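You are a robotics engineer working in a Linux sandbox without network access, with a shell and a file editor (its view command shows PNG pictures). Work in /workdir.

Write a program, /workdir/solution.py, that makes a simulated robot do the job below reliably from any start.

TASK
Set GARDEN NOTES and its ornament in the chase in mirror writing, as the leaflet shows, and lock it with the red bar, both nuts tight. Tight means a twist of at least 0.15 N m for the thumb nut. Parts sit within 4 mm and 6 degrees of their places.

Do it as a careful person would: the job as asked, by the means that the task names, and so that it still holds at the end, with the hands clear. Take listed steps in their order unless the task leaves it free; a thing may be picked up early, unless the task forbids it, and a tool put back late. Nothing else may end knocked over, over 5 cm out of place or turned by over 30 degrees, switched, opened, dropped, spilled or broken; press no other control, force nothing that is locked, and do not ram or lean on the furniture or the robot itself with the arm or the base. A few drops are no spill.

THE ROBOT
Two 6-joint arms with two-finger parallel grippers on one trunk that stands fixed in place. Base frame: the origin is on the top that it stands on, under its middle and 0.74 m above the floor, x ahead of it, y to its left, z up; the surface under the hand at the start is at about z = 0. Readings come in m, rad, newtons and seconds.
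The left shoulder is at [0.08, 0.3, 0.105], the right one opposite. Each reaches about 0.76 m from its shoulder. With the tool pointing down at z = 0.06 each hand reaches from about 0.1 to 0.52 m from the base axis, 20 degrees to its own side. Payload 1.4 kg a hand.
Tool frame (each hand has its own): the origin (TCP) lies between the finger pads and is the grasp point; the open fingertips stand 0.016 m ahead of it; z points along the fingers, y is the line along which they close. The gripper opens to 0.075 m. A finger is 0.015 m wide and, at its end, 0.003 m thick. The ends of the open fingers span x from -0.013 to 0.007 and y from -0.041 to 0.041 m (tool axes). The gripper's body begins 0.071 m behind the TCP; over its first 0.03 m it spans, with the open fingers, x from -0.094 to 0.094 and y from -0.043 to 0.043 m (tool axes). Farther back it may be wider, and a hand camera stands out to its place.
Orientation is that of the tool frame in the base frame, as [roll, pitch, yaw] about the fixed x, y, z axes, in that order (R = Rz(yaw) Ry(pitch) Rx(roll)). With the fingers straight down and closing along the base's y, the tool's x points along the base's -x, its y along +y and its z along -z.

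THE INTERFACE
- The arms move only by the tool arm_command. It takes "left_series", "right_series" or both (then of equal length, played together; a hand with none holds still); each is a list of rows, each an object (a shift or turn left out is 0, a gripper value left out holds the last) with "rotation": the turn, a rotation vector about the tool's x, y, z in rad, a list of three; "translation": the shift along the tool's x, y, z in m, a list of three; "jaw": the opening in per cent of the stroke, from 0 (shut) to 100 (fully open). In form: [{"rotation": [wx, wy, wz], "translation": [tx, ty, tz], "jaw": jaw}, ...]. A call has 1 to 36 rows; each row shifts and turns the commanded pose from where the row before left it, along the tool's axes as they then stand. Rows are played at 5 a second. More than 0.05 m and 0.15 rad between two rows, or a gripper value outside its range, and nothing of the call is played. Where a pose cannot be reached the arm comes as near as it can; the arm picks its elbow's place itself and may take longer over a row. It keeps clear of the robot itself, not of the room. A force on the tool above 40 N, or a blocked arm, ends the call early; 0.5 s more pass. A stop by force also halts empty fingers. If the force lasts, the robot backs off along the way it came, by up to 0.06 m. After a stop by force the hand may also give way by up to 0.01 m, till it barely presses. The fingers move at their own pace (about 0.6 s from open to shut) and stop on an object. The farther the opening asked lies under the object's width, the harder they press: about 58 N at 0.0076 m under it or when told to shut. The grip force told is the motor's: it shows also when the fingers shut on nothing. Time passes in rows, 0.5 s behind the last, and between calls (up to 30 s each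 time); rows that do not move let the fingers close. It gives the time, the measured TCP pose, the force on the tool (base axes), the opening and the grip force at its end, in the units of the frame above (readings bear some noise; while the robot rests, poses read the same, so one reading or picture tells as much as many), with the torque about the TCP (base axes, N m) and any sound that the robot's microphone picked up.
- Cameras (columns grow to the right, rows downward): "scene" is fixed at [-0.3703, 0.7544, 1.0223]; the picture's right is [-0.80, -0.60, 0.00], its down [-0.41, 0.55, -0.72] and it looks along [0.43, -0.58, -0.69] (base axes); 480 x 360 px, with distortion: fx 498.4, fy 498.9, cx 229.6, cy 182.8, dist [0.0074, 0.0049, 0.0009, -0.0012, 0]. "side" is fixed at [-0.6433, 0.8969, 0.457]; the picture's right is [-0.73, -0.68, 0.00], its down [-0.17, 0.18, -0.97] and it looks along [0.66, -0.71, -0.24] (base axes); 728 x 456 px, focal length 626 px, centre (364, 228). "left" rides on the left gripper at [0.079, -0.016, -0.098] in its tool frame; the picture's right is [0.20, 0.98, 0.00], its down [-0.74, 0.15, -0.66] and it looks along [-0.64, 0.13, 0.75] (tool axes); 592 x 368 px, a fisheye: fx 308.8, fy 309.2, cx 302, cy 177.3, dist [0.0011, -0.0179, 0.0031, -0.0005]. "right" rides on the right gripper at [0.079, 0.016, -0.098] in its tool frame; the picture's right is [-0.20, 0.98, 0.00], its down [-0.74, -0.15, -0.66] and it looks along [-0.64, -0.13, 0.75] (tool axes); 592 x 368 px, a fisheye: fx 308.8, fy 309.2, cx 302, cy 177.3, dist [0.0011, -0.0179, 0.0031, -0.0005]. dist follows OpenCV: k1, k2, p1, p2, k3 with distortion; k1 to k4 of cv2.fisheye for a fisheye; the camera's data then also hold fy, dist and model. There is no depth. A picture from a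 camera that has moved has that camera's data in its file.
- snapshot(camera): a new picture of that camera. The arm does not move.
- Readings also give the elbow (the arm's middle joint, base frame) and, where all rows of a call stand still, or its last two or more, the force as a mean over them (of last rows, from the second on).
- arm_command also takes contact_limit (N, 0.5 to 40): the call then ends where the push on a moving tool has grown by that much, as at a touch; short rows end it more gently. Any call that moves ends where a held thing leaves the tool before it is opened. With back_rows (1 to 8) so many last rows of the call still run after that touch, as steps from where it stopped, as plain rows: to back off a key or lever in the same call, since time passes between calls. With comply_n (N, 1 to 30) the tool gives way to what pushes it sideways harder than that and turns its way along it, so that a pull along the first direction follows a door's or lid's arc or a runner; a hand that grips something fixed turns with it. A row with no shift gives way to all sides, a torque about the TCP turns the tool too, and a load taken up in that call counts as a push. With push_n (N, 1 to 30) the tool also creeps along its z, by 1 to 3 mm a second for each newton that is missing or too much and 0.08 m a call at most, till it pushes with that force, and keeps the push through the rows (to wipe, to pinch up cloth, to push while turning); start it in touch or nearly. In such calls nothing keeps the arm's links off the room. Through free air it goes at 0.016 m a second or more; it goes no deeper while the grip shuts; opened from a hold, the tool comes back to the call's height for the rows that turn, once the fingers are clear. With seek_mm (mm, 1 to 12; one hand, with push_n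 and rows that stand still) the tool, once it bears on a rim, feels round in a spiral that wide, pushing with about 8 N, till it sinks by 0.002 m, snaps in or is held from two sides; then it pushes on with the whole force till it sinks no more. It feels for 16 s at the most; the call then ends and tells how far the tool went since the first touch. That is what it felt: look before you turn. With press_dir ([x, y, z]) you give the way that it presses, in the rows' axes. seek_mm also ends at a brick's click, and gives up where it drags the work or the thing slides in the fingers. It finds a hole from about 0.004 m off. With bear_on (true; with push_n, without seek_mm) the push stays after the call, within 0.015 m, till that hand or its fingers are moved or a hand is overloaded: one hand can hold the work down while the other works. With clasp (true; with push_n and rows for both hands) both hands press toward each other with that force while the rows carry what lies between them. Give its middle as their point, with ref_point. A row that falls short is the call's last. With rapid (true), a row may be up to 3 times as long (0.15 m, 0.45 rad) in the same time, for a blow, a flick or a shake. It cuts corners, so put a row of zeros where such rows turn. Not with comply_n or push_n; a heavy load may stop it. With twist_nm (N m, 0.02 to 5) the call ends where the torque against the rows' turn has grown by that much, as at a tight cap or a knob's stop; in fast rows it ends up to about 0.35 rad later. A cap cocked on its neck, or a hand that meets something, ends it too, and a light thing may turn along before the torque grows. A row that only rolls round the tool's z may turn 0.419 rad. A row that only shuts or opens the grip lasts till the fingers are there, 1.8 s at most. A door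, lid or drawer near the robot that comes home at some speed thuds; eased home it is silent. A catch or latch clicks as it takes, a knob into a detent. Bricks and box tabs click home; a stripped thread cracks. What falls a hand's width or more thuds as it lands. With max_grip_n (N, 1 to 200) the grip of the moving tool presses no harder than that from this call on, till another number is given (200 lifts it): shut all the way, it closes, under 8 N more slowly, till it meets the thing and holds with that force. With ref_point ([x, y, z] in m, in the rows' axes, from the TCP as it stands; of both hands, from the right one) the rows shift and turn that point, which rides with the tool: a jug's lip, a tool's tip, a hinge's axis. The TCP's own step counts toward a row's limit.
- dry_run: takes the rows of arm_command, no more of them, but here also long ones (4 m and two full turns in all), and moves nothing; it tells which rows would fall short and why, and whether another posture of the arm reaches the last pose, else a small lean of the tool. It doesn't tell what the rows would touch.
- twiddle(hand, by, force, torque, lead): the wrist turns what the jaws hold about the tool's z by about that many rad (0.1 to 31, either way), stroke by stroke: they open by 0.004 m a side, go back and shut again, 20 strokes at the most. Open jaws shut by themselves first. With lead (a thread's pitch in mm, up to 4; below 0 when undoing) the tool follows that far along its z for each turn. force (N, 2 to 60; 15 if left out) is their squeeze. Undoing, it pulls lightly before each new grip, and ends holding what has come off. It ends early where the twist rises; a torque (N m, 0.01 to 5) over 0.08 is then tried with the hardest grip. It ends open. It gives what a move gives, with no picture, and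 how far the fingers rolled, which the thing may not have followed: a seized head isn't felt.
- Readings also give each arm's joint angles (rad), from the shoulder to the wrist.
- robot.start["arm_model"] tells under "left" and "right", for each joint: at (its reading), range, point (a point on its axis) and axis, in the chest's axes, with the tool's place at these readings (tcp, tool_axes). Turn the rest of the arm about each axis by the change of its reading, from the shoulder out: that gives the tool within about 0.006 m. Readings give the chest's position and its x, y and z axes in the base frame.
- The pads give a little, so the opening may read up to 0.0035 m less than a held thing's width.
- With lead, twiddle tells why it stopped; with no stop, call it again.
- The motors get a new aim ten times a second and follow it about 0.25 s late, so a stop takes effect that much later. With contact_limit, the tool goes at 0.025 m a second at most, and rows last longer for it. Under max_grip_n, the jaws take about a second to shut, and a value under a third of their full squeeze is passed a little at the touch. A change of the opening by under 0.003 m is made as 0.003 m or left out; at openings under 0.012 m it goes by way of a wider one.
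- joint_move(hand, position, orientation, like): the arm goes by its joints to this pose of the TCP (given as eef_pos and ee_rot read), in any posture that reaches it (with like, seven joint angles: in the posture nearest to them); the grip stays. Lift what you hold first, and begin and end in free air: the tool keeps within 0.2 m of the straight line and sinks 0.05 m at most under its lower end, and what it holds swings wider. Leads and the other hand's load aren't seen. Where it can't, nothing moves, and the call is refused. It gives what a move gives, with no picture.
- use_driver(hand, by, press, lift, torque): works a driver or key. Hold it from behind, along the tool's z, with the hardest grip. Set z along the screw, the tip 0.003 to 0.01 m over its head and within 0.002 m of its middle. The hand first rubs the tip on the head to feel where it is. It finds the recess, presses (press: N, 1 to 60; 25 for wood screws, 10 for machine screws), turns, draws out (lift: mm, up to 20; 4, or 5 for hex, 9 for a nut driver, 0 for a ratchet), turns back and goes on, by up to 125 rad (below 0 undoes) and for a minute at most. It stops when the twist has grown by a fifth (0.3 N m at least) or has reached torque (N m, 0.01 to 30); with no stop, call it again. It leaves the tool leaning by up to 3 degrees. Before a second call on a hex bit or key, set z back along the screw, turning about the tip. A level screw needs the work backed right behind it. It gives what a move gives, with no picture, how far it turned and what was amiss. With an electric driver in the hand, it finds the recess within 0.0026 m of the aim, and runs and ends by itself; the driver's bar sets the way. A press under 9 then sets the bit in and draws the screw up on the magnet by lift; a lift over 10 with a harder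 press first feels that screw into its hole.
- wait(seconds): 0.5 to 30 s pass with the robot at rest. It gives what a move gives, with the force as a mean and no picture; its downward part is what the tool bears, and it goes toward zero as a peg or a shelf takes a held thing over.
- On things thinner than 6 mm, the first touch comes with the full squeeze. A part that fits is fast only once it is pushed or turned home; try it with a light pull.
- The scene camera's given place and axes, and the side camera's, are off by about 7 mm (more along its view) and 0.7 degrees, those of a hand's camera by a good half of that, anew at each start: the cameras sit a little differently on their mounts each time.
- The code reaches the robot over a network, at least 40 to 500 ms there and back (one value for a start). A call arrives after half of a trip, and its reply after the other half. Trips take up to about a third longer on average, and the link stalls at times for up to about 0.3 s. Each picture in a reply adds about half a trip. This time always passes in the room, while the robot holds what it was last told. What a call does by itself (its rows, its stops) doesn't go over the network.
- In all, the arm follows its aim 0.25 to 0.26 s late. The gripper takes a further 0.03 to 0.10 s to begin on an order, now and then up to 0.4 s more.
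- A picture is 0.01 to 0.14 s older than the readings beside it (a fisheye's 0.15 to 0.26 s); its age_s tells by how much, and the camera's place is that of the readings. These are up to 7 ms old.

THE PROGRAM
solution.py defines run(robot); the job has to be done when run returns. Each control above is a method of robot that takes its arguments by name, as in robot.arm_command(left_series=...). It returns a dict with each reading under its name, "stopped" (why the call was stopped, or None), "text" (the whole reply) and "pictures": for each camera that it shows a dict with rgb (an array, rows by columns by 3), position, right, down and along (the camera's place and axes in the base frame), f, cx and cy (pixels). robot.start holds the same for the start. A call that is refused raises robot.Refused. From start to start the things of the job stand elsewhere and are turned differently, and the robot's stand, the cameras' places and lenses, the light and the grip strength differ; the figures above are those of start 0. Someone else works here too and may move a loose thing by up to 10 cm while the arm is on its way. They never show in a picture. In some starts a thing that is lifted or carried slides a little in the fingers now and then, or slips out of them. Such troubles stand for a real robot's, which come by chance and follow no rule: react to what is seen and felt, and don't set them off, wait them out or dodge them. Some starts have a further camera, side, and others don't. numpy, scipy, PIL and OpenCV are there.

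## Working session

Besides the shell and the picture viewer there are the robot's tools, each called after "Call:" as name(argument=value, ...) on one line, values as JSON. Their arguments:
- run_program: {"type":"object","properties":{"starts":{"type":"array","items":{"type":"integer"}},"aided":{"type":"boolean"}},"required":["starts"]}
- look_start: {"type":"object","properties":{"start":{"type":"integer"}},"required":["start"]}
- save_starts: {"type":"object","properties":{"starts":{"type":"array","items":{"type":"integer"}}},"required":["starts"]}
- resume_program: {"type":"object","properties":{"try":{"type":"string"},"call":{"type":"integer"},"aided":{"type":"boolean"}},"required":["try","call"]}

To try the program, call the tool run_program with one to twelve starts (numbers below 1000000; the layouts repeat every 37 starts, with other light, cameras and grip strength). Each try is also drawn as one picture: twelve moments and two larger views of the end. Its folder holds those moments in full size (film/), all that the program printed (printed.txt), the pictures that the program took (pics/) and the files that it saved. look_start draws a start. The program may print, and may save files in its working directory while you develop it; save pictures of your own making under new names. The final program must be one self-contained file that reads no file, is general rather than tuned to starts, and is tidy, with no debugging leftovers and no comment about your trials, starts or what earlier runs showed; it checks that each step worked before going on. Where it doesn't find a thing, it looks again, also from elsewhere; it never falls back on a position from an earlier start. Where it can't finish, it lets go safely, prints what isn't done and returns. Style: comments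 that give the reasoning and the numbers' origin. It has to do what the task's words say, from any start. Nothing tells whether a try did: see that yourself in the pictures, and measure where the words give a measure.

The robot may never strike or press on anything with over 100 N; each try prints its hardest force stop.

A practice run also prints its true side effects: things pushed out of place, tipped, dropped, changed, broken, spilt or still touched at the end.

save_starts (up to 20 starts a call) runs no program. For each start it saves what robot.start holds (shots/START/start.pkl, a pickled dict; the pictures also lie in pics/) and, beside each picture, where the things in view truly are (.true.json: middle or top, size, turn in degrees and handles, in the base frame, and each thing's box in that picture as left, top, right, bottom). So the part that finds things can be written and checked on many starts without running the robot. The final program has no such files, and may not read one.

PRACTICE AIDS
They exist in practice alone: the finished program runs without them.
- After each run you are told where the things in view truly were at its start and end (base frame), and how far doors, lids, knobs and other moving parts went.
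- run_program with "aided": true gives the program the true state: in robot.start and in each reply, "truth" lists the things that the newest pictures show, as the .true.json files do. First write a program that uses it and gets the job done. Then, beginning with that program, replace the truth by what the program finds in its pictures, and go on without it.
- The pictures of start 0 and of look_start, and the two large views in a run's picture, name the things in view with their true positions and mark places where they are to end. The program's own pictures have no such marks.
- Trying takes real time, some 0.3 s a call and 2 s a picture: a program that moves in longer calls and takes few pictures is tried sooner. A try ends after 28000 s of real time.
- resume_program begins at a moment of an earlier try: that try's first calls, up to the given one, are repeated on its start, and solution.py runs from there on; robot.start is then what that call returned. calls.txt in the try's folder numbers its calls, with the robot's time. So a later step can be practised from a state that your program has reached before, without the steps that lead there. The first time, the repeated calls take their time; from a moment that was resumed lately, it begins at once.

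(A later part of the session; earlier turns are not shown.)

```bash
cd /workdir && cat src/l_job.py
```

```text
# ---------------------------------------------------------------- the job

# The leaflet's rows from left to right, with the head wall at the top: GARDEN, and NOTES with the leaf, mirrored.
ROWS = [[*"NEDRAG"], ["leaf", *"SETON"], []]
# The nuts' thread, measured from how they sink as they turn.
PITCH = 0.001
# How far each kind enters beside its place and over it (mm); the gaps leave room for the fingers and for errors.
ENTRY = dict.fromkeys(WIDTH, (5, -5, 2)) | dict(stick=(0, -7, 2), bar=(0, 0, 11), nut=(0, 0, 0))

Place = namedtuple("Place", "kind pose ends_row")


def layout():
    """The leaflet's steps: each part with its pose in the chase, packed against the head wall and to the left."""
    places, y = [], HEAD
    for row in ROWS:
        places.append(("stick", 0, y - STICK_WIDTH / 2, FLOOR, False))
        x, y = -SIDE, y - STICK_WIDTH
        for kind in row:
            places.append((kind, x + WIDTH[kind] / 2, y - BLOCK_LENGTH / 2, FLOOR, kind == row[-1]))
            x += WIDTH[kind]
        y -= BLOCK_LENGTH
    places.append(("bar", 0, STUD_Y, FLOOR, False))
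    places += [("nut", x, STUD_Y, FLOOR + BAR_TOP, False) for x in (-STUD_X, STUD_X)]
    return [Place(kind, shift(x * MM, y * MM, z * MM), last) for kind, x, y, z, last in places]


PLACES = layout()


class Job(Handler):
    """Fills the chase step by step."""

    def at(self, place, x=0.0, y=0.0, z=0.0, lean=0.0):
        """A pose so many mm from a place."""
        return self.chase.pose @ place.pose @ shift(x * MM, y * MM, z * MM) @ turn(Y, lean)

    def holding(self, arm, place, *offset):
        """The tool's pose that has the held part so many mm from its place."""
        return self.at(place, *offset) @ inverse(arm.held.local)

    def misfit(self, thing, place):
        """How far (mm) the part's corners lie from where they belong, along each axis of the chase."""
        corners = footprint(thing.kind) * (thing.kind != "nut")
        offs = [apply(inverse(self.at(place)) @ thing.pose @ same, corners) - corners for same in symmetries(thing.kind)]
        off = min(offs, key=lambda off: np.abs(off).sum()) / MM
        # A stick's glossy side can pass for the floor, and the floor mirrors the bar. So the one may seem up to 3 mm
        # deeper in than its row lets it go, and the other farther out than its studs do.
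        off[:, Y] -= np.clip(off[:, Y].mean(), -3 * (thing.kind == "bar"), 3 * (thing.kind == "stick"))
        return np.abs(off).max(0)

    def stir(self):
        """A push may have moved the chase and anything in it a little."""
        self.scene.loosen(self.chase, sliding(0.0005, 0.003))
        for thing in self.scene.things:
            if thing.parent is self.chase:
                self.scene.loosen(thing, sliding(0.0007, 0.007))

    def check(self, thing, place):
        """The task allows 4 mm; the rest is left for the error of the pictures."""
        if not self.review(thing) or thing.kind != place.kind:
            raise Trouble(f"the {place.kind} is not seen in its place")
        if self.misfit(thing, place).max() > 3:
            raise Trouble(f"the {thing.kind} lies {self.misfit(thing, place).max():.0f} mm off its place")

    def finals(self, room, place):
        """The ways to hold a part that let a hand set it in, each with its cost."""
        found = []
        grips = [grip for grip in grips_on(place.kind) if grip.quarter % 2 == 0 and not grip.slide]
        for arm, grip in itertools.product(self.scene.arms, grips):
            if place.kind == "nut":
                turns = self.stroke(room, arm, place, grip) if abs(grip.tilt) < 20 * DEG else []
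                cost = 12 / np.ptp(turns) + 10 * abs(grip.tilt) if len(turns) > 3 else np.inf
            else:
                cost = room.cost(arm, self.at(place, *ENTRY[place.kind]) @ grip.pose, grip.span + 0.001)
            if cost < np.inf:
                found.append((cost, arm, grip))
        return found

    def fetch(self, place):
        """Get a part for this place into a hand, by way of the table where one grip won't do."""
        for _ in range(7):
            things = self.find(place.kind)
            things = [thing for thing in things if thing.parent is self.chase] or things
            finals = self.finals(Room(self.scene, things[0] if things[0].parent else None), place)
            moves = [room.next_roll(thing, self.banned) if thing.kind in TUMBLED
                     else room.next_move(thing, finals, self.at(place), self.banned)
                     for thing in things for room in [Room(self.scene, thing)]]
            move = min(moves, key=lambda move: move.cost)
            if move.cost > TOO_RISKY + 3.4 * len(self.banned):
                raise Trouble(f"no hand can bring the {place.kind} to its place")
            self.take(move)
            if move.spot is None:
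                return move.arm
            self.put_down(move.arm, move.spot)
            self.banned.clear()
        raise Trouble(f"the {place.kind} does not come to lie as it should")

    def bring(self, place):
        """Fetch a part and carry it over its place. Returns the arm that holds it."""
        arm = self.fetch(place)
        self.carry(arm, self.at(place, *ENTRY[place.kind][:2], CARRY / MM - FLOOR))
        return arm

    def found_at(self, place, within):
        """The part that already lies within so many mm of this place, if any, as when a step is begun anew."""
        for thing in self.scene.loose():
            if thing.kind == place.kind and thing.parent and np.all(self.misfit(thing, place) < within):
                return thing

    def hover(self, arm, place, *offset, within=0.0012):
        """Hold the part just over what it must clear, and correct that from a picture."""
        for _ in range(4):
            tool = self.holding(arm, place, *offset)
            arm.settle(tool, 0.002)
            self.follow(arm)
            if not any(thing.confirmed for thing in (self.chase, *self.scene.fixed)):
                self.review(self.chase)
                self.survey(["chase"])
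                self.carry(arm, raised(self.at(place, *offset), 0.015))
            elif length((tool - self.holding(arm, place, *offset))[:3, 3]) < 2 * within:
                break
        if length((arm.pose - self.holding(arm, place, *offset))[:2, 3]) > within:
            arm.settle(self.holding(arm, place, *offset), within, 6)

    def make_room(self, place):
        """A block can't be slid in between others, so where a row is set anew, its rest goes back to the table first."""
        for thing in sorted(self.scene.loose(), key=lambda thing: -thing.local[X, 3]):
            if thing.parent and thing.sure and thing.kind in WIDTH and thing.kind != place.kind:
                move = min(Room(self.scene, thing).takes(thing, self.banned).values(), key=lambda move: move.cost)
                self.take(move)
                self.stir()
                self.free_hand(move.arm)
                self.banned.clear()

    def set_block(self, place):
        """Enter clear of the others and slide home. The arm is soft sideways (0.5 N a mm), so aiming 3 mm too far
        packs the row. The last block has 2 mm to spare, so it packs the row from above the wall and then goes down."""
        if thing := self.found_at(place, 3):
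            return thing
        self.make_room(place)
        arm = self.bring(place)
        thing, (x, y, z) = arm.held, ENTRY[place.kind]
        self.hover(arm, place, x, y, BLOCK_TOP + 5)
        # Where the block has been taken too deep, the fingertips would rub on the stick.
        deep = max(0, arm.grip.pose[Z, 3] - inverse(thing.local)[Z, 3]) / MM
        z += deep
        if place.ends_row:
            over_wall = WALL_TOP - FLOOR + 4
            arm.lower(self.holding(arm, place, x, y, over_wall))
            arm.shake(self.holding(arm, place, -3, y, over_wall))
            x = -3
        arm.lower(self.holding(arm, place, x, y, z))
        arm.glide(self.holding(arm, place, x, 1, z), self.holding(arm, place, -3, 2, z), pace=0.003)
        arm.shake(self.holding(arm, place, -3, 2, z))
        arm.glide(self.holding(arm, place, -1, 0.5, deep - 1), pace=0.002)
        self.stir()
        self.release(arm, self.chase)
        return thing

    def set_stick(self, place):
        stick = self.found_at(place, (2.5, 14, 3)) or self.lay_stick(self.bring(place), place)
        if not self.review(stick) or self.misfit(stick, place)[X] > 2.5:
            raise Trouble("the stick does not lie between the walls")
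        self.seat(place, (inverse(self.at(place)) @ stick.pose)[Y, 3] / MM)
        self.push_home(stick, place)
        return stick

    def lay_stick(self, arm, place):
        """A stick has 2 mm to spare in length, so one end goes in first and finds its wall, then the other follows."""
        thing, (_, y, z) = arm.held, ENTRY["stick"]
        cost = Room(self.scene).cost
        end = min((1, -1), key=lambda end: cost(arm, self.holding(arm, place, 0, y, 10, end * 5 * DEG), arm.width, False))
        # Leant by 5 degrees its ends lie 7 mm under and over its middle.
        lean = end * 5 * DEG
        self.hover(arm, place, -4 * end, y, BLOCK_TOP + 10, lean)
        arm.lower(self.holding(arm, place, -4 * end, y, z + 7.5, lean))
        arm.shake(self.holding(arm, place, 4 * end, y, z + 7.5, lean))
        arm.glide(*[self.holding(arm, place, 4 * end, y, z + 7.5 * share, lean * share) for share in np.linspace(1, 0, 6)],
                  pace=0.002)
        arm.glide(self.holding(arm, place, end, y, -0.5), pace=0.002)
        self.stir()
        self.release(arm, self.chase, 0.004)
        return thing

    def fingertips_at(self, place):
        """The best arm and grip for reaching with shut fingers where this place's part would be held."""
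        ways = [(cost + abs(grip.tilt) + np.abs(arm.joints_for(self.at(place) @ grip.pose) - arm.joints).max(), arm, grip)
                for cost, arm, grip in self.finals(Room(self.scene, self.found_at(place, 15)), place)]
        if not ways:
            raise Trouble(f"no hand reaches the {place.kind} in the chase")
        return min(ways, key=lambda way: way[0])[1:]

    def push_home(self, stick, place):
        """Push the stick to the head with the shut fingers, which are 4 mm thick where they touch it.

        The bar will have only 1 mm to spare, so all must be packed."""
        arm, grip = self.fingertips_at(place)
        touch = -STICK_WIDTH / 2 - 4
        for beyond in (6, 9, 12):
            short = (inverse(self.at(place)) @ stick.pose)[Y, 3] / MM
            behind, ahead = (self.at(place, 0, y) @ grip.pose for y in (short + touch - 4, touch + beyond))
            self.travel(arm, raised(behind, 0.03), jaw=0)
            arm.lower(behind)
            arm.glide(ahead, pace=0.003)
            arm.shake(ahead)
            arm.glide(self.at(place, 0, touch - 4) @ grip.pose, pace=0.005)
            arm.rise(CARRY)
            self.stir()
            self.scene.loosen(self.chase, sliding(0.002, 0.01))
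            self.scene.put(stick, self.chase, place.pose, lying(0.0015, 0.02))
            self.scene.look(arm, reaches=(10, 6, 4, 2))
            if stick not in self.scene.things or self.misfit(stick, place)[Y] < 1:
                return

    def set_bar(self, place):
        bar = self.found_at(place, (5, 5, 20)) or self.lay_bar(self.bring(place), place)
        arm = self.seat(place)
        self.scene.put(bar, self.chase, place.pose, lying(0.0005, 0.005))
        self.scene.look(arm)
        return bar

    def lay_bar(self, arm, place):
        """The fingers don't fit between bar and stick, so the bar is let go half way down the studs."""
        thing, studs = arm.held, STUD_TOP - FLOOR
        for _ in range(4):
            self.hover(arm, place, 0, 0, studs + 3, within=0.0007)
            for _ in range(2):
                arm.shake(self.holding(arm, place, 0, 0, studs - 3.5))
            if self.misfit(thing, place)[Z] < studs - 2:
                break
        else:
            raise Trouble("the bar does not go onto the studs")
        arm.lower(self.holding(arm, place, *ENTRY["bar"]))
        self.let_go(arm, self.chase, 0.006)
        return thing

    def seat(self, place, y=0.0):
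        """A stick can stay hanging on a wall, and the bar on its studs. The shut fingers feel for that in its middle,
        which lies y mm from the place, and rub it about till it drops. Returns the arm that did so."""
        arm, grip = self.fingertips_at(place)

        def touch(along, across, z):
            return self.at(place, along, y + across, z + crown(place.kind)[Z] / MM - TIP_HEIGHT[place.kind]) @ grip.pose

        self.travel(arm, touch(0, 0, 30), jaw=0)
        spots = [(0, 0)] + [(0, -6), (12, 0), (-12, 0), (0, 6)] * 2
        for here, there in zip(spots, spots[1:]):
            high = arm.descend(touch(*here, -1)) / MM
            if not high:
                arm.rise(CARRY - 0.01)
                return arm
            arm.glide(touch(*there, high - 4), pace=0.002)
            arm.shake(touch(*there, high - 4))
        raise Trouble(f"the {place.kind} does not lie flat")

    def stroke(self, room, arm, place, grip):
        """The longest run of turns round a stud at which the hand is at ease, clockwise."""
        turns = np.arange(0, -4 * np.pi, -10 * DEG)
        costs = np.tile([room.cost(arm, self.at(place) @ turn(Z, angle) @ grip.pose, grip.span + OPENING, False, 0.02)
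                         for angle in turns[:36]], 2)
        runs = [list(run) for easy, run in itertools.groupby(range(72), lambda i: costs[i] < costs.min() + 2) if easy]
        return turns[max(runs, key=len)[:36]] if runs else []

    def set_nut(self, place):
        nut = self.found_at(place, (4, 4, 10))
        if nut:
            arm, grip = self.fingertips_at(place)
        else:
            arm = self.fetch(place)
            nut, grip = arm.held, arm.grip
        turns = self.stroke(Room(self.scene, nut), arm, place, grip)
        if len(turns) < 3:
            raise Trouble(f"the {arm.name} hand has no room to turn the nut")
        if arm.held:
            self.start_nut(arm, place._replace(pose=place.pose @ turn(Z, turns[0])))
        self.screw(arm, grip, nut, place, turns)
        return nut

    def start_nut(self, arm, stud):
        nut, top = arm.held, STUD_TOP - FLOOR - BAR_TOP
        self.carry(arm, self.at(stud, 0, 0, CARRY / MM - BAR_TOP))
        for _ in range(6):
            self.hover(arm, stud, 0, 0, top + 3, within=0.0007)
            # On the stud it sinks 4.5 mm into its lead-in; on the stud's rim it stays within 1.5 mm of the top.
            arm.shake(self.holding(arm, stud, 0, 0, top - 2.5))
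            if self.height(nut, stud) < top - 1.3:
                arm.shake(self.holding(arm, stud, 0, 0, top - 5.5))
            if self.height(nut, stud) > top - 3:
                arm.play(rest=3, push_n=5, seek_mm=3)
            if self.height(nut, stud) < top - 2.3:
                return
        raise Trouble("the nut does not go onto the stud")

    def height(self, thing, place):
        return (inverse(self.at(place)) @ thing.pose)[Z, 3] / MM

    def screw(self, arm, grip, nut, place, turns):
        """Run the nut down stroke by stroke, till the twist rises with the nut on the bar."""
        scene, wide = self.scene, grip.span + OPENING

        def tool(angle, down=0.0):
            """The nut is round, so its pose counts only as a place."""
            return self.at(place, 0, 0, self.height(nut, place) - down / MM) @ turn(Z, angle) @ hold

        def twist(start, pace, torque):
            """Turn on to the stroke's end, bearing down a little. Returns the turn at which the twist stopped it."""
            angles = np.append(np.arange(start, turns[-1], -pace)[1:], turns[-1])
            tools = [tool(angle, 0.0007 + PITCH * (start - angle) / (2 * np.pi)) for angle in angles]
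            if arm.glide(*tools, pace=0.042, rest=1, twist_nm=torque):
                middle = (turns[0] + turns[-1]) / 2
                return middle + wrap(yaw_of(inverse(self.at(place)) @ arm.pose @ inverse(hold)) - middle)

        def grasp(look):
            """The jaws centre the soft arm on the nut, so 2.5 mm are near enough."""
            arm.settle(tool(turns[0]), 0.0025)
            if look:
                scene.look(arm)
                if not nut.confirmed:
                    raise Trouble("the nut is not seen on its stud")
            if length((arm.pose - tool(turns[0]))[:3, 3] * [1, 1, 1.5]) > 0.003:
                arm.settle(tool(turns[0]), 0.002)
            arm.play(jaw=0, rest=2)
            if not arm.holds(grip):
                arm.play(jaw=wide, rest=2)
                raise Trouble("the jaws missed the nut on its stud")

        hold = inverse(nut.local) if arm.held else grip.pose
        scene.put(nut, self.chase, place.pose @ shift(z=self.height(nut, place) * MM), [0.0005] * 3 + [0.003] * 3)
        if not arm.held:
            self.travel(arm, tool(turns[0], -0.025), jaw=wide)
            scene.look(arm)
            arm.settle(tool(turns[0], -0.015), 0.002)
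            arm.lower(tool(turns[0]))
            grasp(True)
        arm.held = None
        for count in range(int(12 * 2 * np.pi / np.ptp(turns)) + 6):
            # Fast strokes stop up to 0.35 rad (0.16 N m) late; the slow try after it proves the twist.
            stop = twist(turns[0], 0.14, 0.2)
            tight = stop is not None and twist(stop, 0.04, 0.27) is not None
            arm.play(jaw=wide, rest=2)
            turned = turns[0] - (turns[-1] if stop is None else stop)
            nut.local = raised(nut.local, -PITCH * turned / (2 * np.pi))
            scene.loosen(nut, [0, 0, 0.0006, 0, 0, 0])
            scene.loosen(self.chase, sliding(0.0005, 0.01))
            if tight:
                break
            hold = grip.pose
            arm.glide(*[tool(angle, -0.001) for angle in np.linspace(turns[0] - turned, turns[0], int(turned / 0.14) + 2)],
                      pace=0.042)
            grasp(count < 2 or count % 3 == 1)
        else:
            raise Trouble("the nut does not get tight")
        arm.rise(CARRY - 0.01)
        scene.look(arm)

    def audit(self):
        """Till a stick closes it, a row can be disturbed. Its steps count as undone from the first block in doubt."""
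        fixed = self.scene.fixed
        for index, thing in reversed(list(enumerate(fixed))):
            if thing.kind not in WIDTH:
                return
            if thing.doubted or self.misfit(thing, PLACES[index]).max() > 5:
                del fixed[index:]

    def fill(self, places):
        """Do the first of these steps."""
        place = places[0]
        # A part that was lost from sight may lie in the way, so all of this kind are sought.
        self.survey([other.kind for other in places if other.kind == place.kind], 12)
        thing = {"stick": self.set_stick, "bar": self.set_bar, "nut": self.set_nut}.get(place.kind, self.set_block)(place)
        self.check(thing, place)
        self.scene.fixed.append(thing)
        self.banned.clear()

    def undone(self):
        return PLACES[len(self.scene.fixed):]

    def work(self):
        """Take the steps in their order, and try again after a trouble, up to ten times for each step."""
        troubles, upset = Counter(), False
        for _ in range(5 * len(PLACES)):
            try:
                for arm in self.scene.arms if upset else ():
                    self.free_hand(arm)
                self.survey(["chase"], 12)
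                self.audit()
                self.fill(self.undone())
                upset = False
            except Trouble as trouble:
                print(f"{self.undone()[0].kind}: {trouble}")
                upset = True
                troubles[len(self.undone())] += 1
            if not self.undone() or troubles[len(self.undone())] >= 10:
                return

    def withdraw(self):
        for step, arm in itertools.product((self.free_hand, self.park), self.scene.arms):
            for _ in range(2):
                try:
                    step(arm)
                    break
                except Trouble as trouble:
                    print(f"Withdrawing the {arm.name} hand: {trouble}")


def run(robot):
    job = Job(robot)
    try:
        job.prepare()
        job.survey(["chase"] + [place.kind for place in PLACES], 30)
        job.sound_wall()
        job.work()
    except Trouble as trouble:
        print(f"Stopped: {trouble}.")
    job.withdraw()
    undone = ", ".join(place.kind for place in job.undone())
    print(f"Not done: {undone}." if undone else "The forme is set and locked.")
```

```bash
cd /workdir && cat src/f_world.py && diff -r keep/src035 src
```

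```text
# ---------------------------------------------------------------- tracking

def lying(place, angle):
    """The uncertainty of a part that lies flat."""
    return np.array([place, place, 0.0002, 0.003, 0.003, angle])


def sliding(place, angle):
    """The uncertainty that a push along the table adds."""
    return np.array([place, place, 0, 0, 0, angle])


class Thing:
    """A part, with its pose in the frame of what carries it: the table (None), the chase or a hand."""

    def __init__(self, kind, local, parent=None):
        self.kind, self.local, self.parent = kind, local, parent
        self.shown, self.support, self.end_fit, self.best, self.doubts = 0, 0.0, 0.0, 0.0, 0.0
        self.seen_from, self.doubted = [], False

    @property
    def outline(self):
        return sum(len(prism.outline) for prism in SHAPES[self.kind] if prism.material != WOOD)

    @property
    def pose(self):
        return self.local if self.parent is None else self.parent.pose @ self.local

    def nudge(self, step):
        self.local = self.local @ pose_of(step)

    @property
    def confirmed(self):
        """Did the last picture show enough of its outline, and where the model has it? A letter can half fit one
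        stroke off, so more is asked of what is in doubt."""
        return self.shown >= 12 and self.support > (0.5 if self.sure and not self.doubted else 0.68)

    @property
    def located(self):
        """Only an end tells where a stick lies lengthwise. A true one fits by 0.75 or more, chance edges by 0.55."""
        return self.confirmed and (self.kind != "stick" or self.end_fit > 0.65)

    @property
    def sure(self):
        """Seen from two places 4 cm apart, and once clearly. True parts mostly show 0.8 to 0.95 of their outline,
        chance likenesses in the leaflet or in other things up to 0.74."""
        return bool(self.best > 0.78 and length(np.ptp(self.seen_from, axis=0)) > 0.04)


def carry_over(pose):
    """Turns a small step of a frame into the step of another frame that is fixed to it at this pose."""
    back = pose[:3, :3].T
    return np.block([[back, back @ np.cross(pose[:3, 3], np.eye(3))], [np.zeros((3, 3)), back]])


def cast(things, poses, rays):
    """For rays from the camera, with the things' poses in its frame: reach, material and index of what is met."""
    reach, material, owner = np.full(len(rays), np.inf), np.full(len(rays), TABLE), np.full(len(rays), -1)
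    for index, (thing, pose) in enumerate(zip(things, poses)):
        eye, local = inverse(pose)[:3, 3], rays @ pose[:3, :3] + 1e-12
        size = length(SHAPES[thing.kind][0].high) + 0.003
        k = np.flatnonzero(eye @ eye - (local @ eye) ** 2 < size ** 2)
        for prism in SHAPES[thing.kind] if len(k) else ():
            met = prism.hit(eye, local[k])
            nearer = met < reach[k]
            reach[k[nearer]], material[k[nearer]], owner[k[nearer]] = met[nearer], prism.material, index
    return reach, material, owner


class Edges:
    """The points of the things' outlines that a picture should show, and what it shows there."""

    def __init__(self, view, things, poses, reach):
        rows = []
        for index, (thing, pose) in enumerate(zip(things, poses)):
            for prism in SHAPES[thing.kind]:
                points, tangents, quarters = prism.silhouette(inverse(pose)[:3, 3])
                labels = np.tile((index, prism.material), (len(points), 1))
                rows.append(np.c_[apply(pose, points), tangents @ pose[:3, :3].T, labels, quarters])
        rows = np.vstack(rows)
        pixels, normals = view.edge_pixels(rows[:, :3], rows[:, 3:6])
        k = np.flatnonzero(View.pick(view.hidden, pixels[:, None] + [[-3], [3]] * normals[:, None], 1).max(1) == 0)
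        probes = np.vstack([pixels[k] + d * normals[k] for d in (-1.5, 1.5)])
        depth, material, met = (a.reshape(2, -1) for a in cast(things, poses, view.rays(probes)))
        owner, inside, quarter = rows[k, 6:].astype(int).T
        contrasts = CONTRAST[inside, material[1]]
        clear = (met[0] == owner) & (material[0] == inside) & contrasts.any(1) & (depth.min(0) > length(rows[k, :3]) - 0.015)
        k = k[clear]
        self.points, self.pixels, self.normals = rows[k, :3], pixels[k], normals[k]
        self.owner, self.quarter, self.inky = owner[clear], quarter[clear], inside[clear] == INK
        self.offsets = self.steepness = np.zeros(0)
        if len(k):
            self.offsets, self.steepness = view.find_edges(self.pixels, self.normals, contrasts[clear], reach)
        self.offsets = self.offsets + view.ink_blur * self.inky
        self.weights = edge_weights(self.offsets, self.steepness, reach)
        self.slopes = view.slopes(self.points, self.normals)

    def support(self, index):
        """How well a thing's outline is found, from 0 to 1: in all, and on each of its sides that shows.

        An edge may be 1.2 pixels off, or 0.6 mm where that is more."""
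        own = self.owner == index
        allowed = np.maximum(1.2, 0.0006 * length(self.slopes[own]))
        fit = np.exp(-(self.offsets[own] / allowed) ** 2) * np.clip(self.steepness[own] / 0.06, 0, 1)
        sides = {q: fit[self.quarter[own] == q].mean() for q in range(4) if np.sum(self.quarter[own] == q) >= 4}
        return (fit.mean() if sides else 0.0), sides


class World:
    """A Kalman filter over both arms' errors and all parts' poses."""

    def __init__(self, arms):
        self.arms, self.things = list(arms), []
        self.covariance = np.diag(np.concatenate([arm.SPREAD for arm in arms]) ** 2)

    def span(self, node):
        size = len(ArmModel.SPREAD)
        if node in self.arms:
            return np.arange(size) + size * self.arms.index(node)
        return np.arange(6) + size * len(self.arms) + 6 * self.things.index(node)

    def add(self, thing, spread):
        self.things.append(thing)
        self.covariance = np.pad(self.covariance, (0, 6))
        self.loosen(thing, spread)

    def remove(self, thing):
        span = self.span(thing)
        self.covariance = np.delete(np.delete(self.covariance, span, 0), span, 1)
        self.things.remove(thing)

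    def loosen(self, thing, spread):
        span = self.span(thing)
        self.covariance[span, span] += np.square(spread)

    def put(self, thing, parent, local, spread):
        """The thing now rides on parent, and only this is known of its pose."""
        self.remove(thing)
        thing.parent, thing.local, thing.shown = parent, local, 0
        self.add(thing, spread)

    def turn_round(self, thing):
        thing.local = thing.local @ turn(Z, np.pi)
        signs = np.ones(len(self.covariance))
        signs[self.span(thing)] = -1, -1, 1, -1, -1, 1
        self.covariance *= np.outer(signs, signs)

    def age_slack(self, arm):
        """The slack is forgotten over about 0.3 rad of joint travel, and in part by any move."""
        kept = 0.9 * np.exp(-length(arm.joints - arm.seen_at) / 0.3)
        span = self.span(arm)[arm.SLACK]
        arm.errors[arm.SLACK] *= kept
        self.covariance[span] *= kept
        self.covariance[:, span] *= kept
        self.covariance[span, span] += (1 - kept ** 2) * arm.SPREAD[arm.SLACK] ** 2
        arm.seen_at = arm.joints

    def poses_in(self, arm):
        back = inverse(arm.pose @ arm.mount)
        return [back @ thing.pose for thing in self.things]

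    def rows(self, arm, sensitivity, poses, points, slopes, owner):
        """How the pixel measures of points on the things change with the filter's state."""
        rows = np.zeros((len(points), len(self.covariance)))
        for index in np.unique(owner):
            k, thing = np.flatnonzero(owner == index), self.things[index]
            local = slopes[k] @ poses[index][:3, :3]
            own = np.c_[local, np.cross(apply(inverse(poses[index]), points[k]), local)]
            rows[np.ix_(k, self.span(thing))] = own
            if thing.parent in self.things:
                rows[np.ix_(k, self.span(thing.parent))] = own @ carry_over(thing.local)
            if thing.parent is not arm:
                rows[np.ix_(k, self.span(arm))] = -own @ carry_over(arm.mount @ poses[index]) @ sensitivity
        return rows

    def update(self, arm, view, reaches, sightings=()):
        """Fit arm and things to the picture's edges, from coarse to fine. Sightings (thing, point on it, pixel)
        only lead the fit near enough to begin."""
        if not self.things:
            return
        sensitivity, prior = arm.sensitivity(), np.linalg.inv(self.covariance)
        total, blur = np.zeros(len(prior)), self.span(arm)[arm.BLUR]

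        def solve(rows, offsets, weights):
            rows = rows * weights[:, None]
            information = prior + rows.T @ rows
            step = np.linalg.solve(information, rows.T @ (offsets * weights) - prior @ total)
            total[:] += step
            for node in self.arms + self.things:
                node.nudge(step[self.span(node)])
            return information

        for tolerance in (30, 10, 4, 2) if sightings else ():
            poses = self.poses_in(arm)
            owner = np.repeat([self.things.index(thing) for thing, _, _ in sightings], 2)
            points = np.array([apply(poses[i], point) for i, (_, point, _) in zip(owner[::2], sightings)])
            offsets = np.array([pixel for _, _, pixel in sightings]) - view.project(points)
            points = np.repeat(points, 2, 0)
            slopes = view.slopes(points, np.tile(np.eye(2), (len(sightings), 1)))
            solve(self.rows(arm, sensitivity, poses, points, slopes, owner), offsets.ravel(),
                  np.repeat(1 / np.hypot(1, length(offsets) / tolerance), 2))
        information = prior
        for last, reach in zip([False] * len(reaches) + [True], [*reaches, 2]):
            poses, view.ink_blur = self.poses_in(arm), INK_BLUR - arm.errors[arm.BLUR]
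            edges = Edges(view, self.things, poses, reach)
            for index, thing in enumerate(self.things if reach == 2 else ()):
                thing.shown, (thing.support, sides) = np.sum(edges.owner == index), edges.support(index)
                ends = [sides[q] for q in (0, 2) if q in sides]
                thing.end_fit = max(ends, default=0.0)
                if ends and thing.kind in ("stick", "bar"):
                    # Misplaced lengthwise, it would still fit along its long sides.
                    thing.support = min(thing.support, 0.2 + 2 * thing.end_fit)
                if last and not thing.confirmed:
                    edges.weights[edges.owner == index] = 0
            rows = self.rows(arm, sensitivity, poses, edges.points, edges.slopes, edges.owner)
            rows[:, blur] = edges.inky
            information = solve(rows, edges.offsets, edges.weights)
        covariance = np.linalg.inv(information)
        self.covariance = (covariance + covariance.T) / 2
        # Errors of the models are the same along an edge, so no picture may settle a part for good.
        view.camera = arm.pose @ arm.mount
        for thing in self.things:
            if thing.confirmed:
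                thing.doubted = False
                self.loosen(thing, sliding(0.0002, 0.0002 / length(SHAPES[thing.kind][0].high)))
                thing.seen_from.append(view.camera[:3, 3])
                thing.best = max(thing.best, thing.support * (thing.shown > 0.3 * thing.outline))


diff -r keep/src035/f_world.py src/f_world.py
18c18
<         self.shown, self.support, self.best, self.doubts = 0, 0.0, 0.0, 0.0
---
>         self.shown, self.support, self.end_fit, self.best, self.doubts = 0, 0.0, 0.0, 0.0, 0.0
38a39,43
>     def located(self):
>         """Only an end tells where a stick lies lengthwise. A true one fits by 0.75 or more, chance edges by 0.55."""
>         return self.confirmed and (self.kind != "stick" or self.end_fit > 0.65)
> 
>     @property
203a209
>                 thing.end_fit = max(ends, default=0.0)
206c212
<                     thing.support = min(thing.support, 0.2 + 2 * max(ends))
---
>                     thing.support = min(thing.support, 0.2 + 2 * thing.end_fit)
diff -r keep/src035/h_move.py src/h_move.py
111,113c111,114
<             if error < 0.006:
<                 self.trim = 0.9 * self.trim + 0.3 * (self.reach(tool) - self.joints)
<             else:
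---
>             self.trim = 0.9 * self.trim + 0.3 * (self.reach(tool) - self.joints)
>             # That is more than friction and sag explain, so the commanded pose is not where it is thought to be.
>             if error > 0.006 or np.abs(self.trim).max() > 0.015:
>                 self.trim = np.zeros(6)
diff -r keep/src035/k_hand.py src/k_hand.py
2a3,6
> # The uncertainty of a part's pose in the fingers.
> HELD = [0.0007] * 3 + [0.012] * 3
> 
> 
107c111
<             if thing in self.scene.things and not thing.confirmed:
---
>             if thing in self.scene.things and not thing.located:
110c114
<         if thing in self.scene.things and not thing.confirmed:
---
>         if thing in self.scene.things and not thing.located:
165c169
<         self.scene.put(thing, arm, local, [0.0007] * 3 + [0.012] * 3)
---
>         self.scene.put(thing, arm, local, HELD)
172c176
<         before = thing.support
---
>         before, gripped = thing.support, thing.local
177a182,184
>             # A stick's weight slides it down, not lengthwise; such a fit has taken the leaflet's brown print for its end.
>             if thing.kind == "stick" and abs((inverse(thing.local) - arm.grip.pose)[X, 3]) > 0.003:
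>                 scene.put(thing, arm, gripped, HELD)
```

```bash
cd /workdir && cat src/i_look.py && cat dev/S.py
```

```text
# ---------------------------------------------------------------- looking

# The table within the arms' reach, as a map with a cell for each centimetre.
CELL, CORNER = 0.01, np.array([-0.1, -0.9])
GRID = np.stack([*np.meshgrid(CORNER[X] + CELL * np.arange(90), CORNER[Y] + CELL * np.arange(180)), np.zeros((180, 90))], -1)

# The table before the arms, and the strip in which the wall on the right is sought, with a cell for each 3 mm across.
AHEAD = GRID[50:130, 15:60]
STRIP = np.stack(np.broadcast_arrays(np.arange(0.05, 0.5, 0.01)[:, None], np.arange(-0.37, -0.95, -0.003), 0), -1)


def disc(radius):
    return cv2.getStructuringElement(cv2.MORPH_ELLIPSE, (2 * round(radius / CELL) + 1,) * 2)


def well_within(shown, cell=CELL):
    """Where the middle of a small part, and of a long one, may lie for a picture to show enough of it."""
    return np.array([cv2.erode(np.uint8(shown), disc(radius * CELL / cell)) for radius in (0.02, 0.06)]) > 0


def on_map(image, points, outside=0):
    return View.pick(image, (points[..., :2] - CORNER) / CELL, outside)


class Scene(World):
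    """The tracked world, and how pictures add parts to it and take them out."""

    def __init__(self, robot):
        super().__init__([Arm(name, robot) for name in ("right", "left")])
        self.arms[0].other, self.arms[1].other = self.arms[::-1]
        self.robot, self.views, self.fixed, self.wall_rays, self.astray = robot, {}, [], [], set()
        # Where parts have lain, where the table is seen to be bare (above 0) or not, and what is worth a look
        # for a small part and for a long one.
        self.used, self.bare = np.zeros(GRID.shape[:2], np.uint8), np.zeros(GRID.shape[:2], np.float32)
        self.interest = np.zeros((2, *GRID.shape[:2]))

    def of_kind(self, kind):
        return [thing for thing in self.things if thing.kind == kind]

    def loose(self):
        return [t for t in self.things if t.kind != "chase" and t not in self.fixed and t.parent not in self.arms]

    def mind(self, place, radius, weight):
        self.interest = np.maximum(self.interest, weight * (length(GRID[..., :2] - place[:2]) < radius))

    def lose(self, thing):
        """It is not where it was; it can have been moved by 10 cm. Gone astray from a hand or in the chase, it may
        lie among others or on top of them."""
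        if thing.sure:
            self.mind(thing.pose[:3, 3], 0.13, 3)
            self.bare[length(GRID - thing.pose[:3, 3]) < 0.13] = 0
            if thing.parent:
                self.astray.add(upright(thing.kind))
        self.remove(thing)

    def snapshot(self, arm):
        return View(self.robot.snapshot(camera=arm.name)["pictures"][arm.name])

    def look(self, arm, search=(), reaches=(6, 4, 2)):
        """Take a picture and track; search it for these kinds, and for any that are not where they were."""
        view = self.views[arm] = self.snapshot(arm)
        self.age_slack(arm)
        view.hide_robot(arm, self.arms)
        view.camera, view.ink_blur = arm.pose @ arm.mount, INK_BLUR - arm.errors[arm.BLUR]
        if view.camera[Z, 3] > 0.22 or not arm.casts:
            arm.casts += view.cast_over(AHEAD)
        view.rgb /= np.median(arm.casts or [np.ones(3)], 0).astype(np.float32)
        self.seek_wall(arm, view)
        view.paint_over(self.wall() + 0.015)
        self.absorb(arm, view, sight(view, search), reaches)
        gone = [t for t in self.loose() if t.shown > 0.6 * t.outline and t.support < (0.33 if t.sure else 0.55)
                and view.shows(t.pose[None, None, :3, 3], view.camera)[1].all()]
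        for thing in gone:
            self.lose(thing)
        if sought := {thing.kind for thing in gone} | self.astray.intersection(search):
            self.seek(arm, view, sought)
        for thing in self.fixed:
            thing.doubted |= thing.kind in WIDTH and thing.shown > 0.5 * thing.outline and thing.support < 0.45
        for thing in self.loose():
            if upright(thing.kind) in WIDTH and thing.confirmed:
                self.vote_on(thing, view)
        self.chart(arm, view)
        return view

    def seek(self, arm, view, kinds):
        """Search a picture once more, for what is lost among the known parts."""
        known = [thing for thing in self.things if thing.kind in WIDTH and thing.confirmed and thing is not arm.held]
        self.absorb(arm, view, sight(view, kinds, known), (6, 4, 2))

    def seek_tumbled(self, arm, view, kinds):
        """Search a picture for blocks of these kinds that have gone astray and not landed upright."""
        if boxes := [box for box in TUMBLED if upright(box) in self.astray.intersection(kinds)]:
            known = [thing for thing in self.things if thing.confirmed]
            self.absorb(arm, view, sight_tumbled(view, boxes, known), (6, 4, 2))

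    def vote_on(self, thing, view):
        """From afar D, G and O look much alike, and so do most faces either way round: the bows of the S differ by
        only 1.2 mm. A tumbled block shows its face to one side only. So all pictures vote on what a block is and
        which way round it lies, near ones more."""
        doubt = bareness if thing.kind in TUMBLED else raggedness
        kinds = ROUNDED if thing.kind in ROUNDED else [thing.kind]
        doubts = np.array([[doubt(view, kind, thing.pose @ turn(Z, angle % PERIOD[kind])) for angle in (0, np.pi)]
                           for kind in kinds])
        if np.isfinite(doubts).all():
            thing.doubts = thing.doubts + doubts / length((thing.pose - view.camera)[:3, 3]) ** 2
            # Another kind must lead by 6: a far picture errs by up to 5, and a near one gives about 20.
            best, turned = divmod(np.argmin(thing.doubts + [[6 * (kind != thing.kind)] for kind in kinds]), 2)
            thing.kind = kinds[best]
            if turned:
                thing.doubts = thing.doubts[:, ::-1]
                self.turn_round(thing)

    def seek_wall(self, arm, view):
        """The wall is bluer than the table by about 0.15. Keep the rays to its foot, where the hue steps up for good."""
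        pixels, good = view.shows(STRIP, view.camera)
        hues = np.where(good, -woodiness(*cv2.split(View.pick(cv2.blur(view.rgb, (3, 3)), pixels))), np.nan)
        means = np.lib.stride_tricks.sliding_window_view(hues, 5, 1).mean(2)
        before, behind, far = means[:, :-12], means[:, 5:-7], means[:, 12:]
        steps = np.where((np.abs(before) < 0.08) & (np.minimum(behind, far) - before > 0.07), behind - before, 0)
        rows = np.flatnonzero(steps.max(1) > 0)
        if len(rows) >= 8:
            columns = steps.argmax(1)[rows] + 4
            rays = view.rays((pixels[rows, columns] + pixels[rows, columns + 1]) / 2)
            self.wall_rays = self.wall_rays[-11:] + [(arm, arm.joints, rays)]

    def rightmost(self):
        """The least y of the parts, and of the room that the right arm has at its start."""
        return min([apply(thing.pose, footprint(thing.kind))[:, Y].min() for thing in self.things if thing.sure] + [-0.41])

    def wall_feet(self):
        """The y of points on the wall's foot. Its rays are laid on the table anew, as the arms' errors get better known."""
        feet, limit = [], self.rightmost() + 0.015
        for arm, joints, rays in self.wall_rays:
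            camera = arm.tool_at(joints) @ arm.mount
            rays = rays @ camera[:3, :3].T
            feet += [y for y in camera[Y, 3] - camera[Z, 3] * rays[:, Y] / rays[:, Z] if y < limit]
        return feet if len(feet) >= 15 else []

    def wall(self):
        """The wall's y. Till it is seen, it may stand right behind the parts or the bare table."""
        return np.median(self.wall_feet() or min([self.rightmost() - 0.01, *GRID[(self.bare > 0).sum(1) > 12, 0, Y] + 0.04]))

    def chart(self, arm, view):
        """Enter in the maps what the picture shows."""
        pixels, good = view.shows(GRID, view.camera)
        self.interest[well_within(good)] *= 0.3
        covered = np.zeros(good.shape, np.uint8)
        covered[good] = cast(self.things, self.poses_in(arm), view.rays(pixels[good]))[2] >= 0
        good &= cv2.dilate(covered, disc(CELL)) == 0
        r, g, b = cv2.split(View.pick(cv2.blur(view.rgb, (3, 3)), pixels))
        plain = (np.abs(r - b) < 0.11 * (r + b)) & (np.abs(r - g) < 0.05 * (r + g))
        self.bare = np.clip(self.bare + np.float32(good * (2 * plain - 1)), -2, 2)
        for thing in self.things:
            if thing.sure and thing.parent is None:
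                corners = (apply(thing.pose, footprint(thing.kind))[:, :2] - CORNER) / CELL
                cv2.fillConvexPoly(self.used, np.int32(np.rint(corners)), 1)

    def pair_up(self, arm, view, sighted):
        """Which known thing is each sighted part? All pairs must agree on how far the arm errs.

        Where several agree on more than the filter thinks possible, the filter is wrong about the arm."""
        poses, sensitivity, pairs = self.poses_in(arm), arm.sensitivity(), []
        for kind, pose, _ in sighted:
            pixel = view.project(apply(inverse(view.camera) @ pose, crown(kind)))
            for thing in self.of_kind(kind):
                index = self.things.index(thing)
                points = np.tile(apply(poses[index], crown(kind)), (2, 1))
                rows = self.rows(arm, sensitivity, poses, points, view.slopes(points, np.eye(2)), np.full(2, index))
                near = length(pixel - view.project(points[0])) < 12 + 3 * np.sqrt(np.trace(rows @ self.covariance @ rows.T))
                off = (on_plane(view, pixel, thing) - thing.pose[:3, 3])[:2]
                if length(off) < 0.1 and abs(wrap(yaw_of(thing.pose) - yaw_of(pose), min(PERIOD[kind], np.pi))) < 15 * DEG:
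                    pairs.append((thing, pixel, off, near))
        groups = [([pair for pair in pairs if length(pair[2] - off) < 0.022], length(off)) for _, _, off, _ in pairs]
        group = max(groups, key=lambda group: len(group[0]) - group[1], default=[[]])[0]
        expected = [pair for pair in group if pair[3]]
        if len(group) > 2 * len(expected) + 1:
            self.loosen(arm, arm.SPREAD)
            expected = group
        return [(thing, crown(thing.kind), pixel) for thing, pixel, _, _ in expected]

    def absorb(self, arm, view, sighted, reaches):
        """Update from a picture, and take in the sighted parts that are new."""
        first = view.camera
        self.update(arm, view, reaches, self.pair_up(arm, view, sighted))
        new = []
        for kind, pose, share in sorted(sighted, key=lambda entry: entry[0] != "chase"):
            pose = view.camera @ inverse(first) @ pose
            pixel = view.project(apply(inverse(view.camera) @ pose, crown(kind)))
            thing = Thing(kind, turn(Z, yaw_of(pose)))
            thing.local[:2, 3] = on_plane(view, pixel, thing)[:2]
            if share > 0.58 and self.admit(thing, pixel, share, view, pose):
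                new.append((thing, crown(kind), pixel))
        if new:
            self.update(arm, view, reaches, new)
        for thing, _, _ in new:
            if not thing.confirmed:
                self.remove(thing)

    def admit(self, thing, pixel, share, view, fitted):
        """Add a sighted part, unless a known one at its place fits the picture as well."""
        if thing.kind == "chase" and self.of_kind("chase"):
            return False
        rivals = [t for t in self.things if "chase" not in (t.kind, thing.kind)
                  and length((on_plane(view, pixel, t) - t.pose[:3, 3])[:2]) < 0.016]
        for rival in rivals:
            if rival not in self.loose() or rival.confirmed and try_out(view, rival.kind, rival.pose)[0] > share - 0.05:
                return False
        for rival in rivals:
            self.remove(rival)
        for chase in self.of_kind("chase"):
            # What lies within the chase's outline lies on its floor.
            raised_thing = Thing(thing.kind, shift(z=FLOOR * MM))
            local = inverse(chase.pose) @ shift(*on_plane(view, pixel, raised_thing)[:2]) @ turn(Z, yaw_of(thing.pose))
            if np.all(np.abs(local[:2, 3]) < np.array([SIDE, CHASE_Y]) * MM):
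                thing.parent, thing.local = chase, shift(*local[:2, 3], FLOOR * MM) @ turn(Z, yaw_of(local))
        for content in self.things if thing.kind == "chase" else ():
            if content.parent and content.parent not in self.arms:
                content.parent = thing
        self.add(thing, lying(0.03, 0.1))
        if thing.kind in self.astray:
            # A nut's outline hardly tells its tilt.
            tilt = 0 if thing.kind == "nut" else 0.06
            thing.local = thing.local @ inverse(thing.pose) @ (fitted if tilt else level(fitted, fitted[Z, 3]))
            self.loosen(thing, [0, 0, 0.01, tilt, tilt, 0])
        return True


def on_plane(view, pixel, thing):
    """Where a pixel's ray meets the level of the thing's top."""
    eye, ray = view.camera[:3, 3], view.camera[:3, :3] @ view.rays(pixel)
    return eye + ray * (apply(thing.pose, crown(thing.kind))[Z] - eye[Z]) / ray[Z]


import glob,os
os.environ.setdefault('OMP_NUM_THREADS','1');os.environ.setdefault('OPENBLAS_NUM_THREADS','1')
for f in sorted(glob.glob('/workdir/src/*.py'))+['/workdir/dev/reg.py']: exec(compile(open(f).read(),f,'exec'))
def sheet(ims,n,f='/tmp/m1.png'):
    ims=list(ims)
    while len(ims)%n: ims.append(ims[0]*0)
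    cv2.imwrite(f,np.vstack([np.hstack(ims[r:r+n]) for r in range(0,len(ims),n)])[:,:,::-1])
def overlay(rgb,view,things,poses,k=2,gam=1):
    im=cv2.resize((255*(rgb/255.)**gam).astype(np.uint8),None,fx=k,fy=k,interpolation=cv2.INTER_CUBIC)
    e=Edges(view,things,poses,2)
    if len(e.pixels):
        for u,a,b in zip(e.pixels,e.offsets,e.steepness): cv2.circle(im,tuple(np.round((u*k+(k-1)/2)*4).astype(int)),3,(0,255,0) if abs(a)<1 and b>.04 else (0,0,255),-1,shift=2)
    return im
def recs(run,ns=None):
    f=open(f'/workdir/runs/{run}/looks.pkl','rb')
    while True:
        try: r=pickle.load(f)
        except (EOFError,pickle.UnpicklingError): return
        if ns is None or r['n'] in ns: r['pic']['rgb']=cv2.imdecode(r['pic']['rgb'],1);r['run']=run;yield r
class PicRobot:
    def __init__(s,r): s.r=r
    def snapshot(s,camera): return dict(pictures={camera:s.r['pic']})
def state(r,key='after'):
    sc=loads(r[key],PicRobot(r));arm=sc.arms[r['h']=='left'];return sc,arm
def replay(r):
    sc,arm=state(r,'before');sc.look(arm,*r['args'][0],**r['args'][1]);return sc,arm
def view_of(r,sc,arm): v=View(r['pic']);v.hide_robot(arm,sc.arms);v.camera=arm.pose@arm.mount;v.ink_blur=INK_BLUR-arm.errors[arm.BLUR];return v
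def draw(r,k=1.5,gam=.8,label=True,st=None,dots=True):
    sc,a=st or state(r);v=view_of(r,sc,a);ps=sc.poses_in(a)
    im=overlay(r['pic']['rgb'],v,sc.things,ps,k,gam) if sc.things and dots else cv2.resize((255*(r['pic']['rgb']/255.)**gam).astype(np.uint8),None,fx=k,fy=k,interpolation=cv2.INTER_CUBIC)
    for t,p in zip(sc.things,ps):
        if label and t.shown: cv2.putText(im,'%s %.2f'%(t.kind,t.support),tuple(int(z) for z in v.project(p[:3,3])*k+[-20,22]),0,.4,(200,0,200),1,cv2.LINE_AA)
    cv2.putText(im,'%s %d %s'%(r['run'],r['n'],r['tag']),(4,14),0,.45,(255,255,0),1,cv2.LINE_AA)
    return im
```

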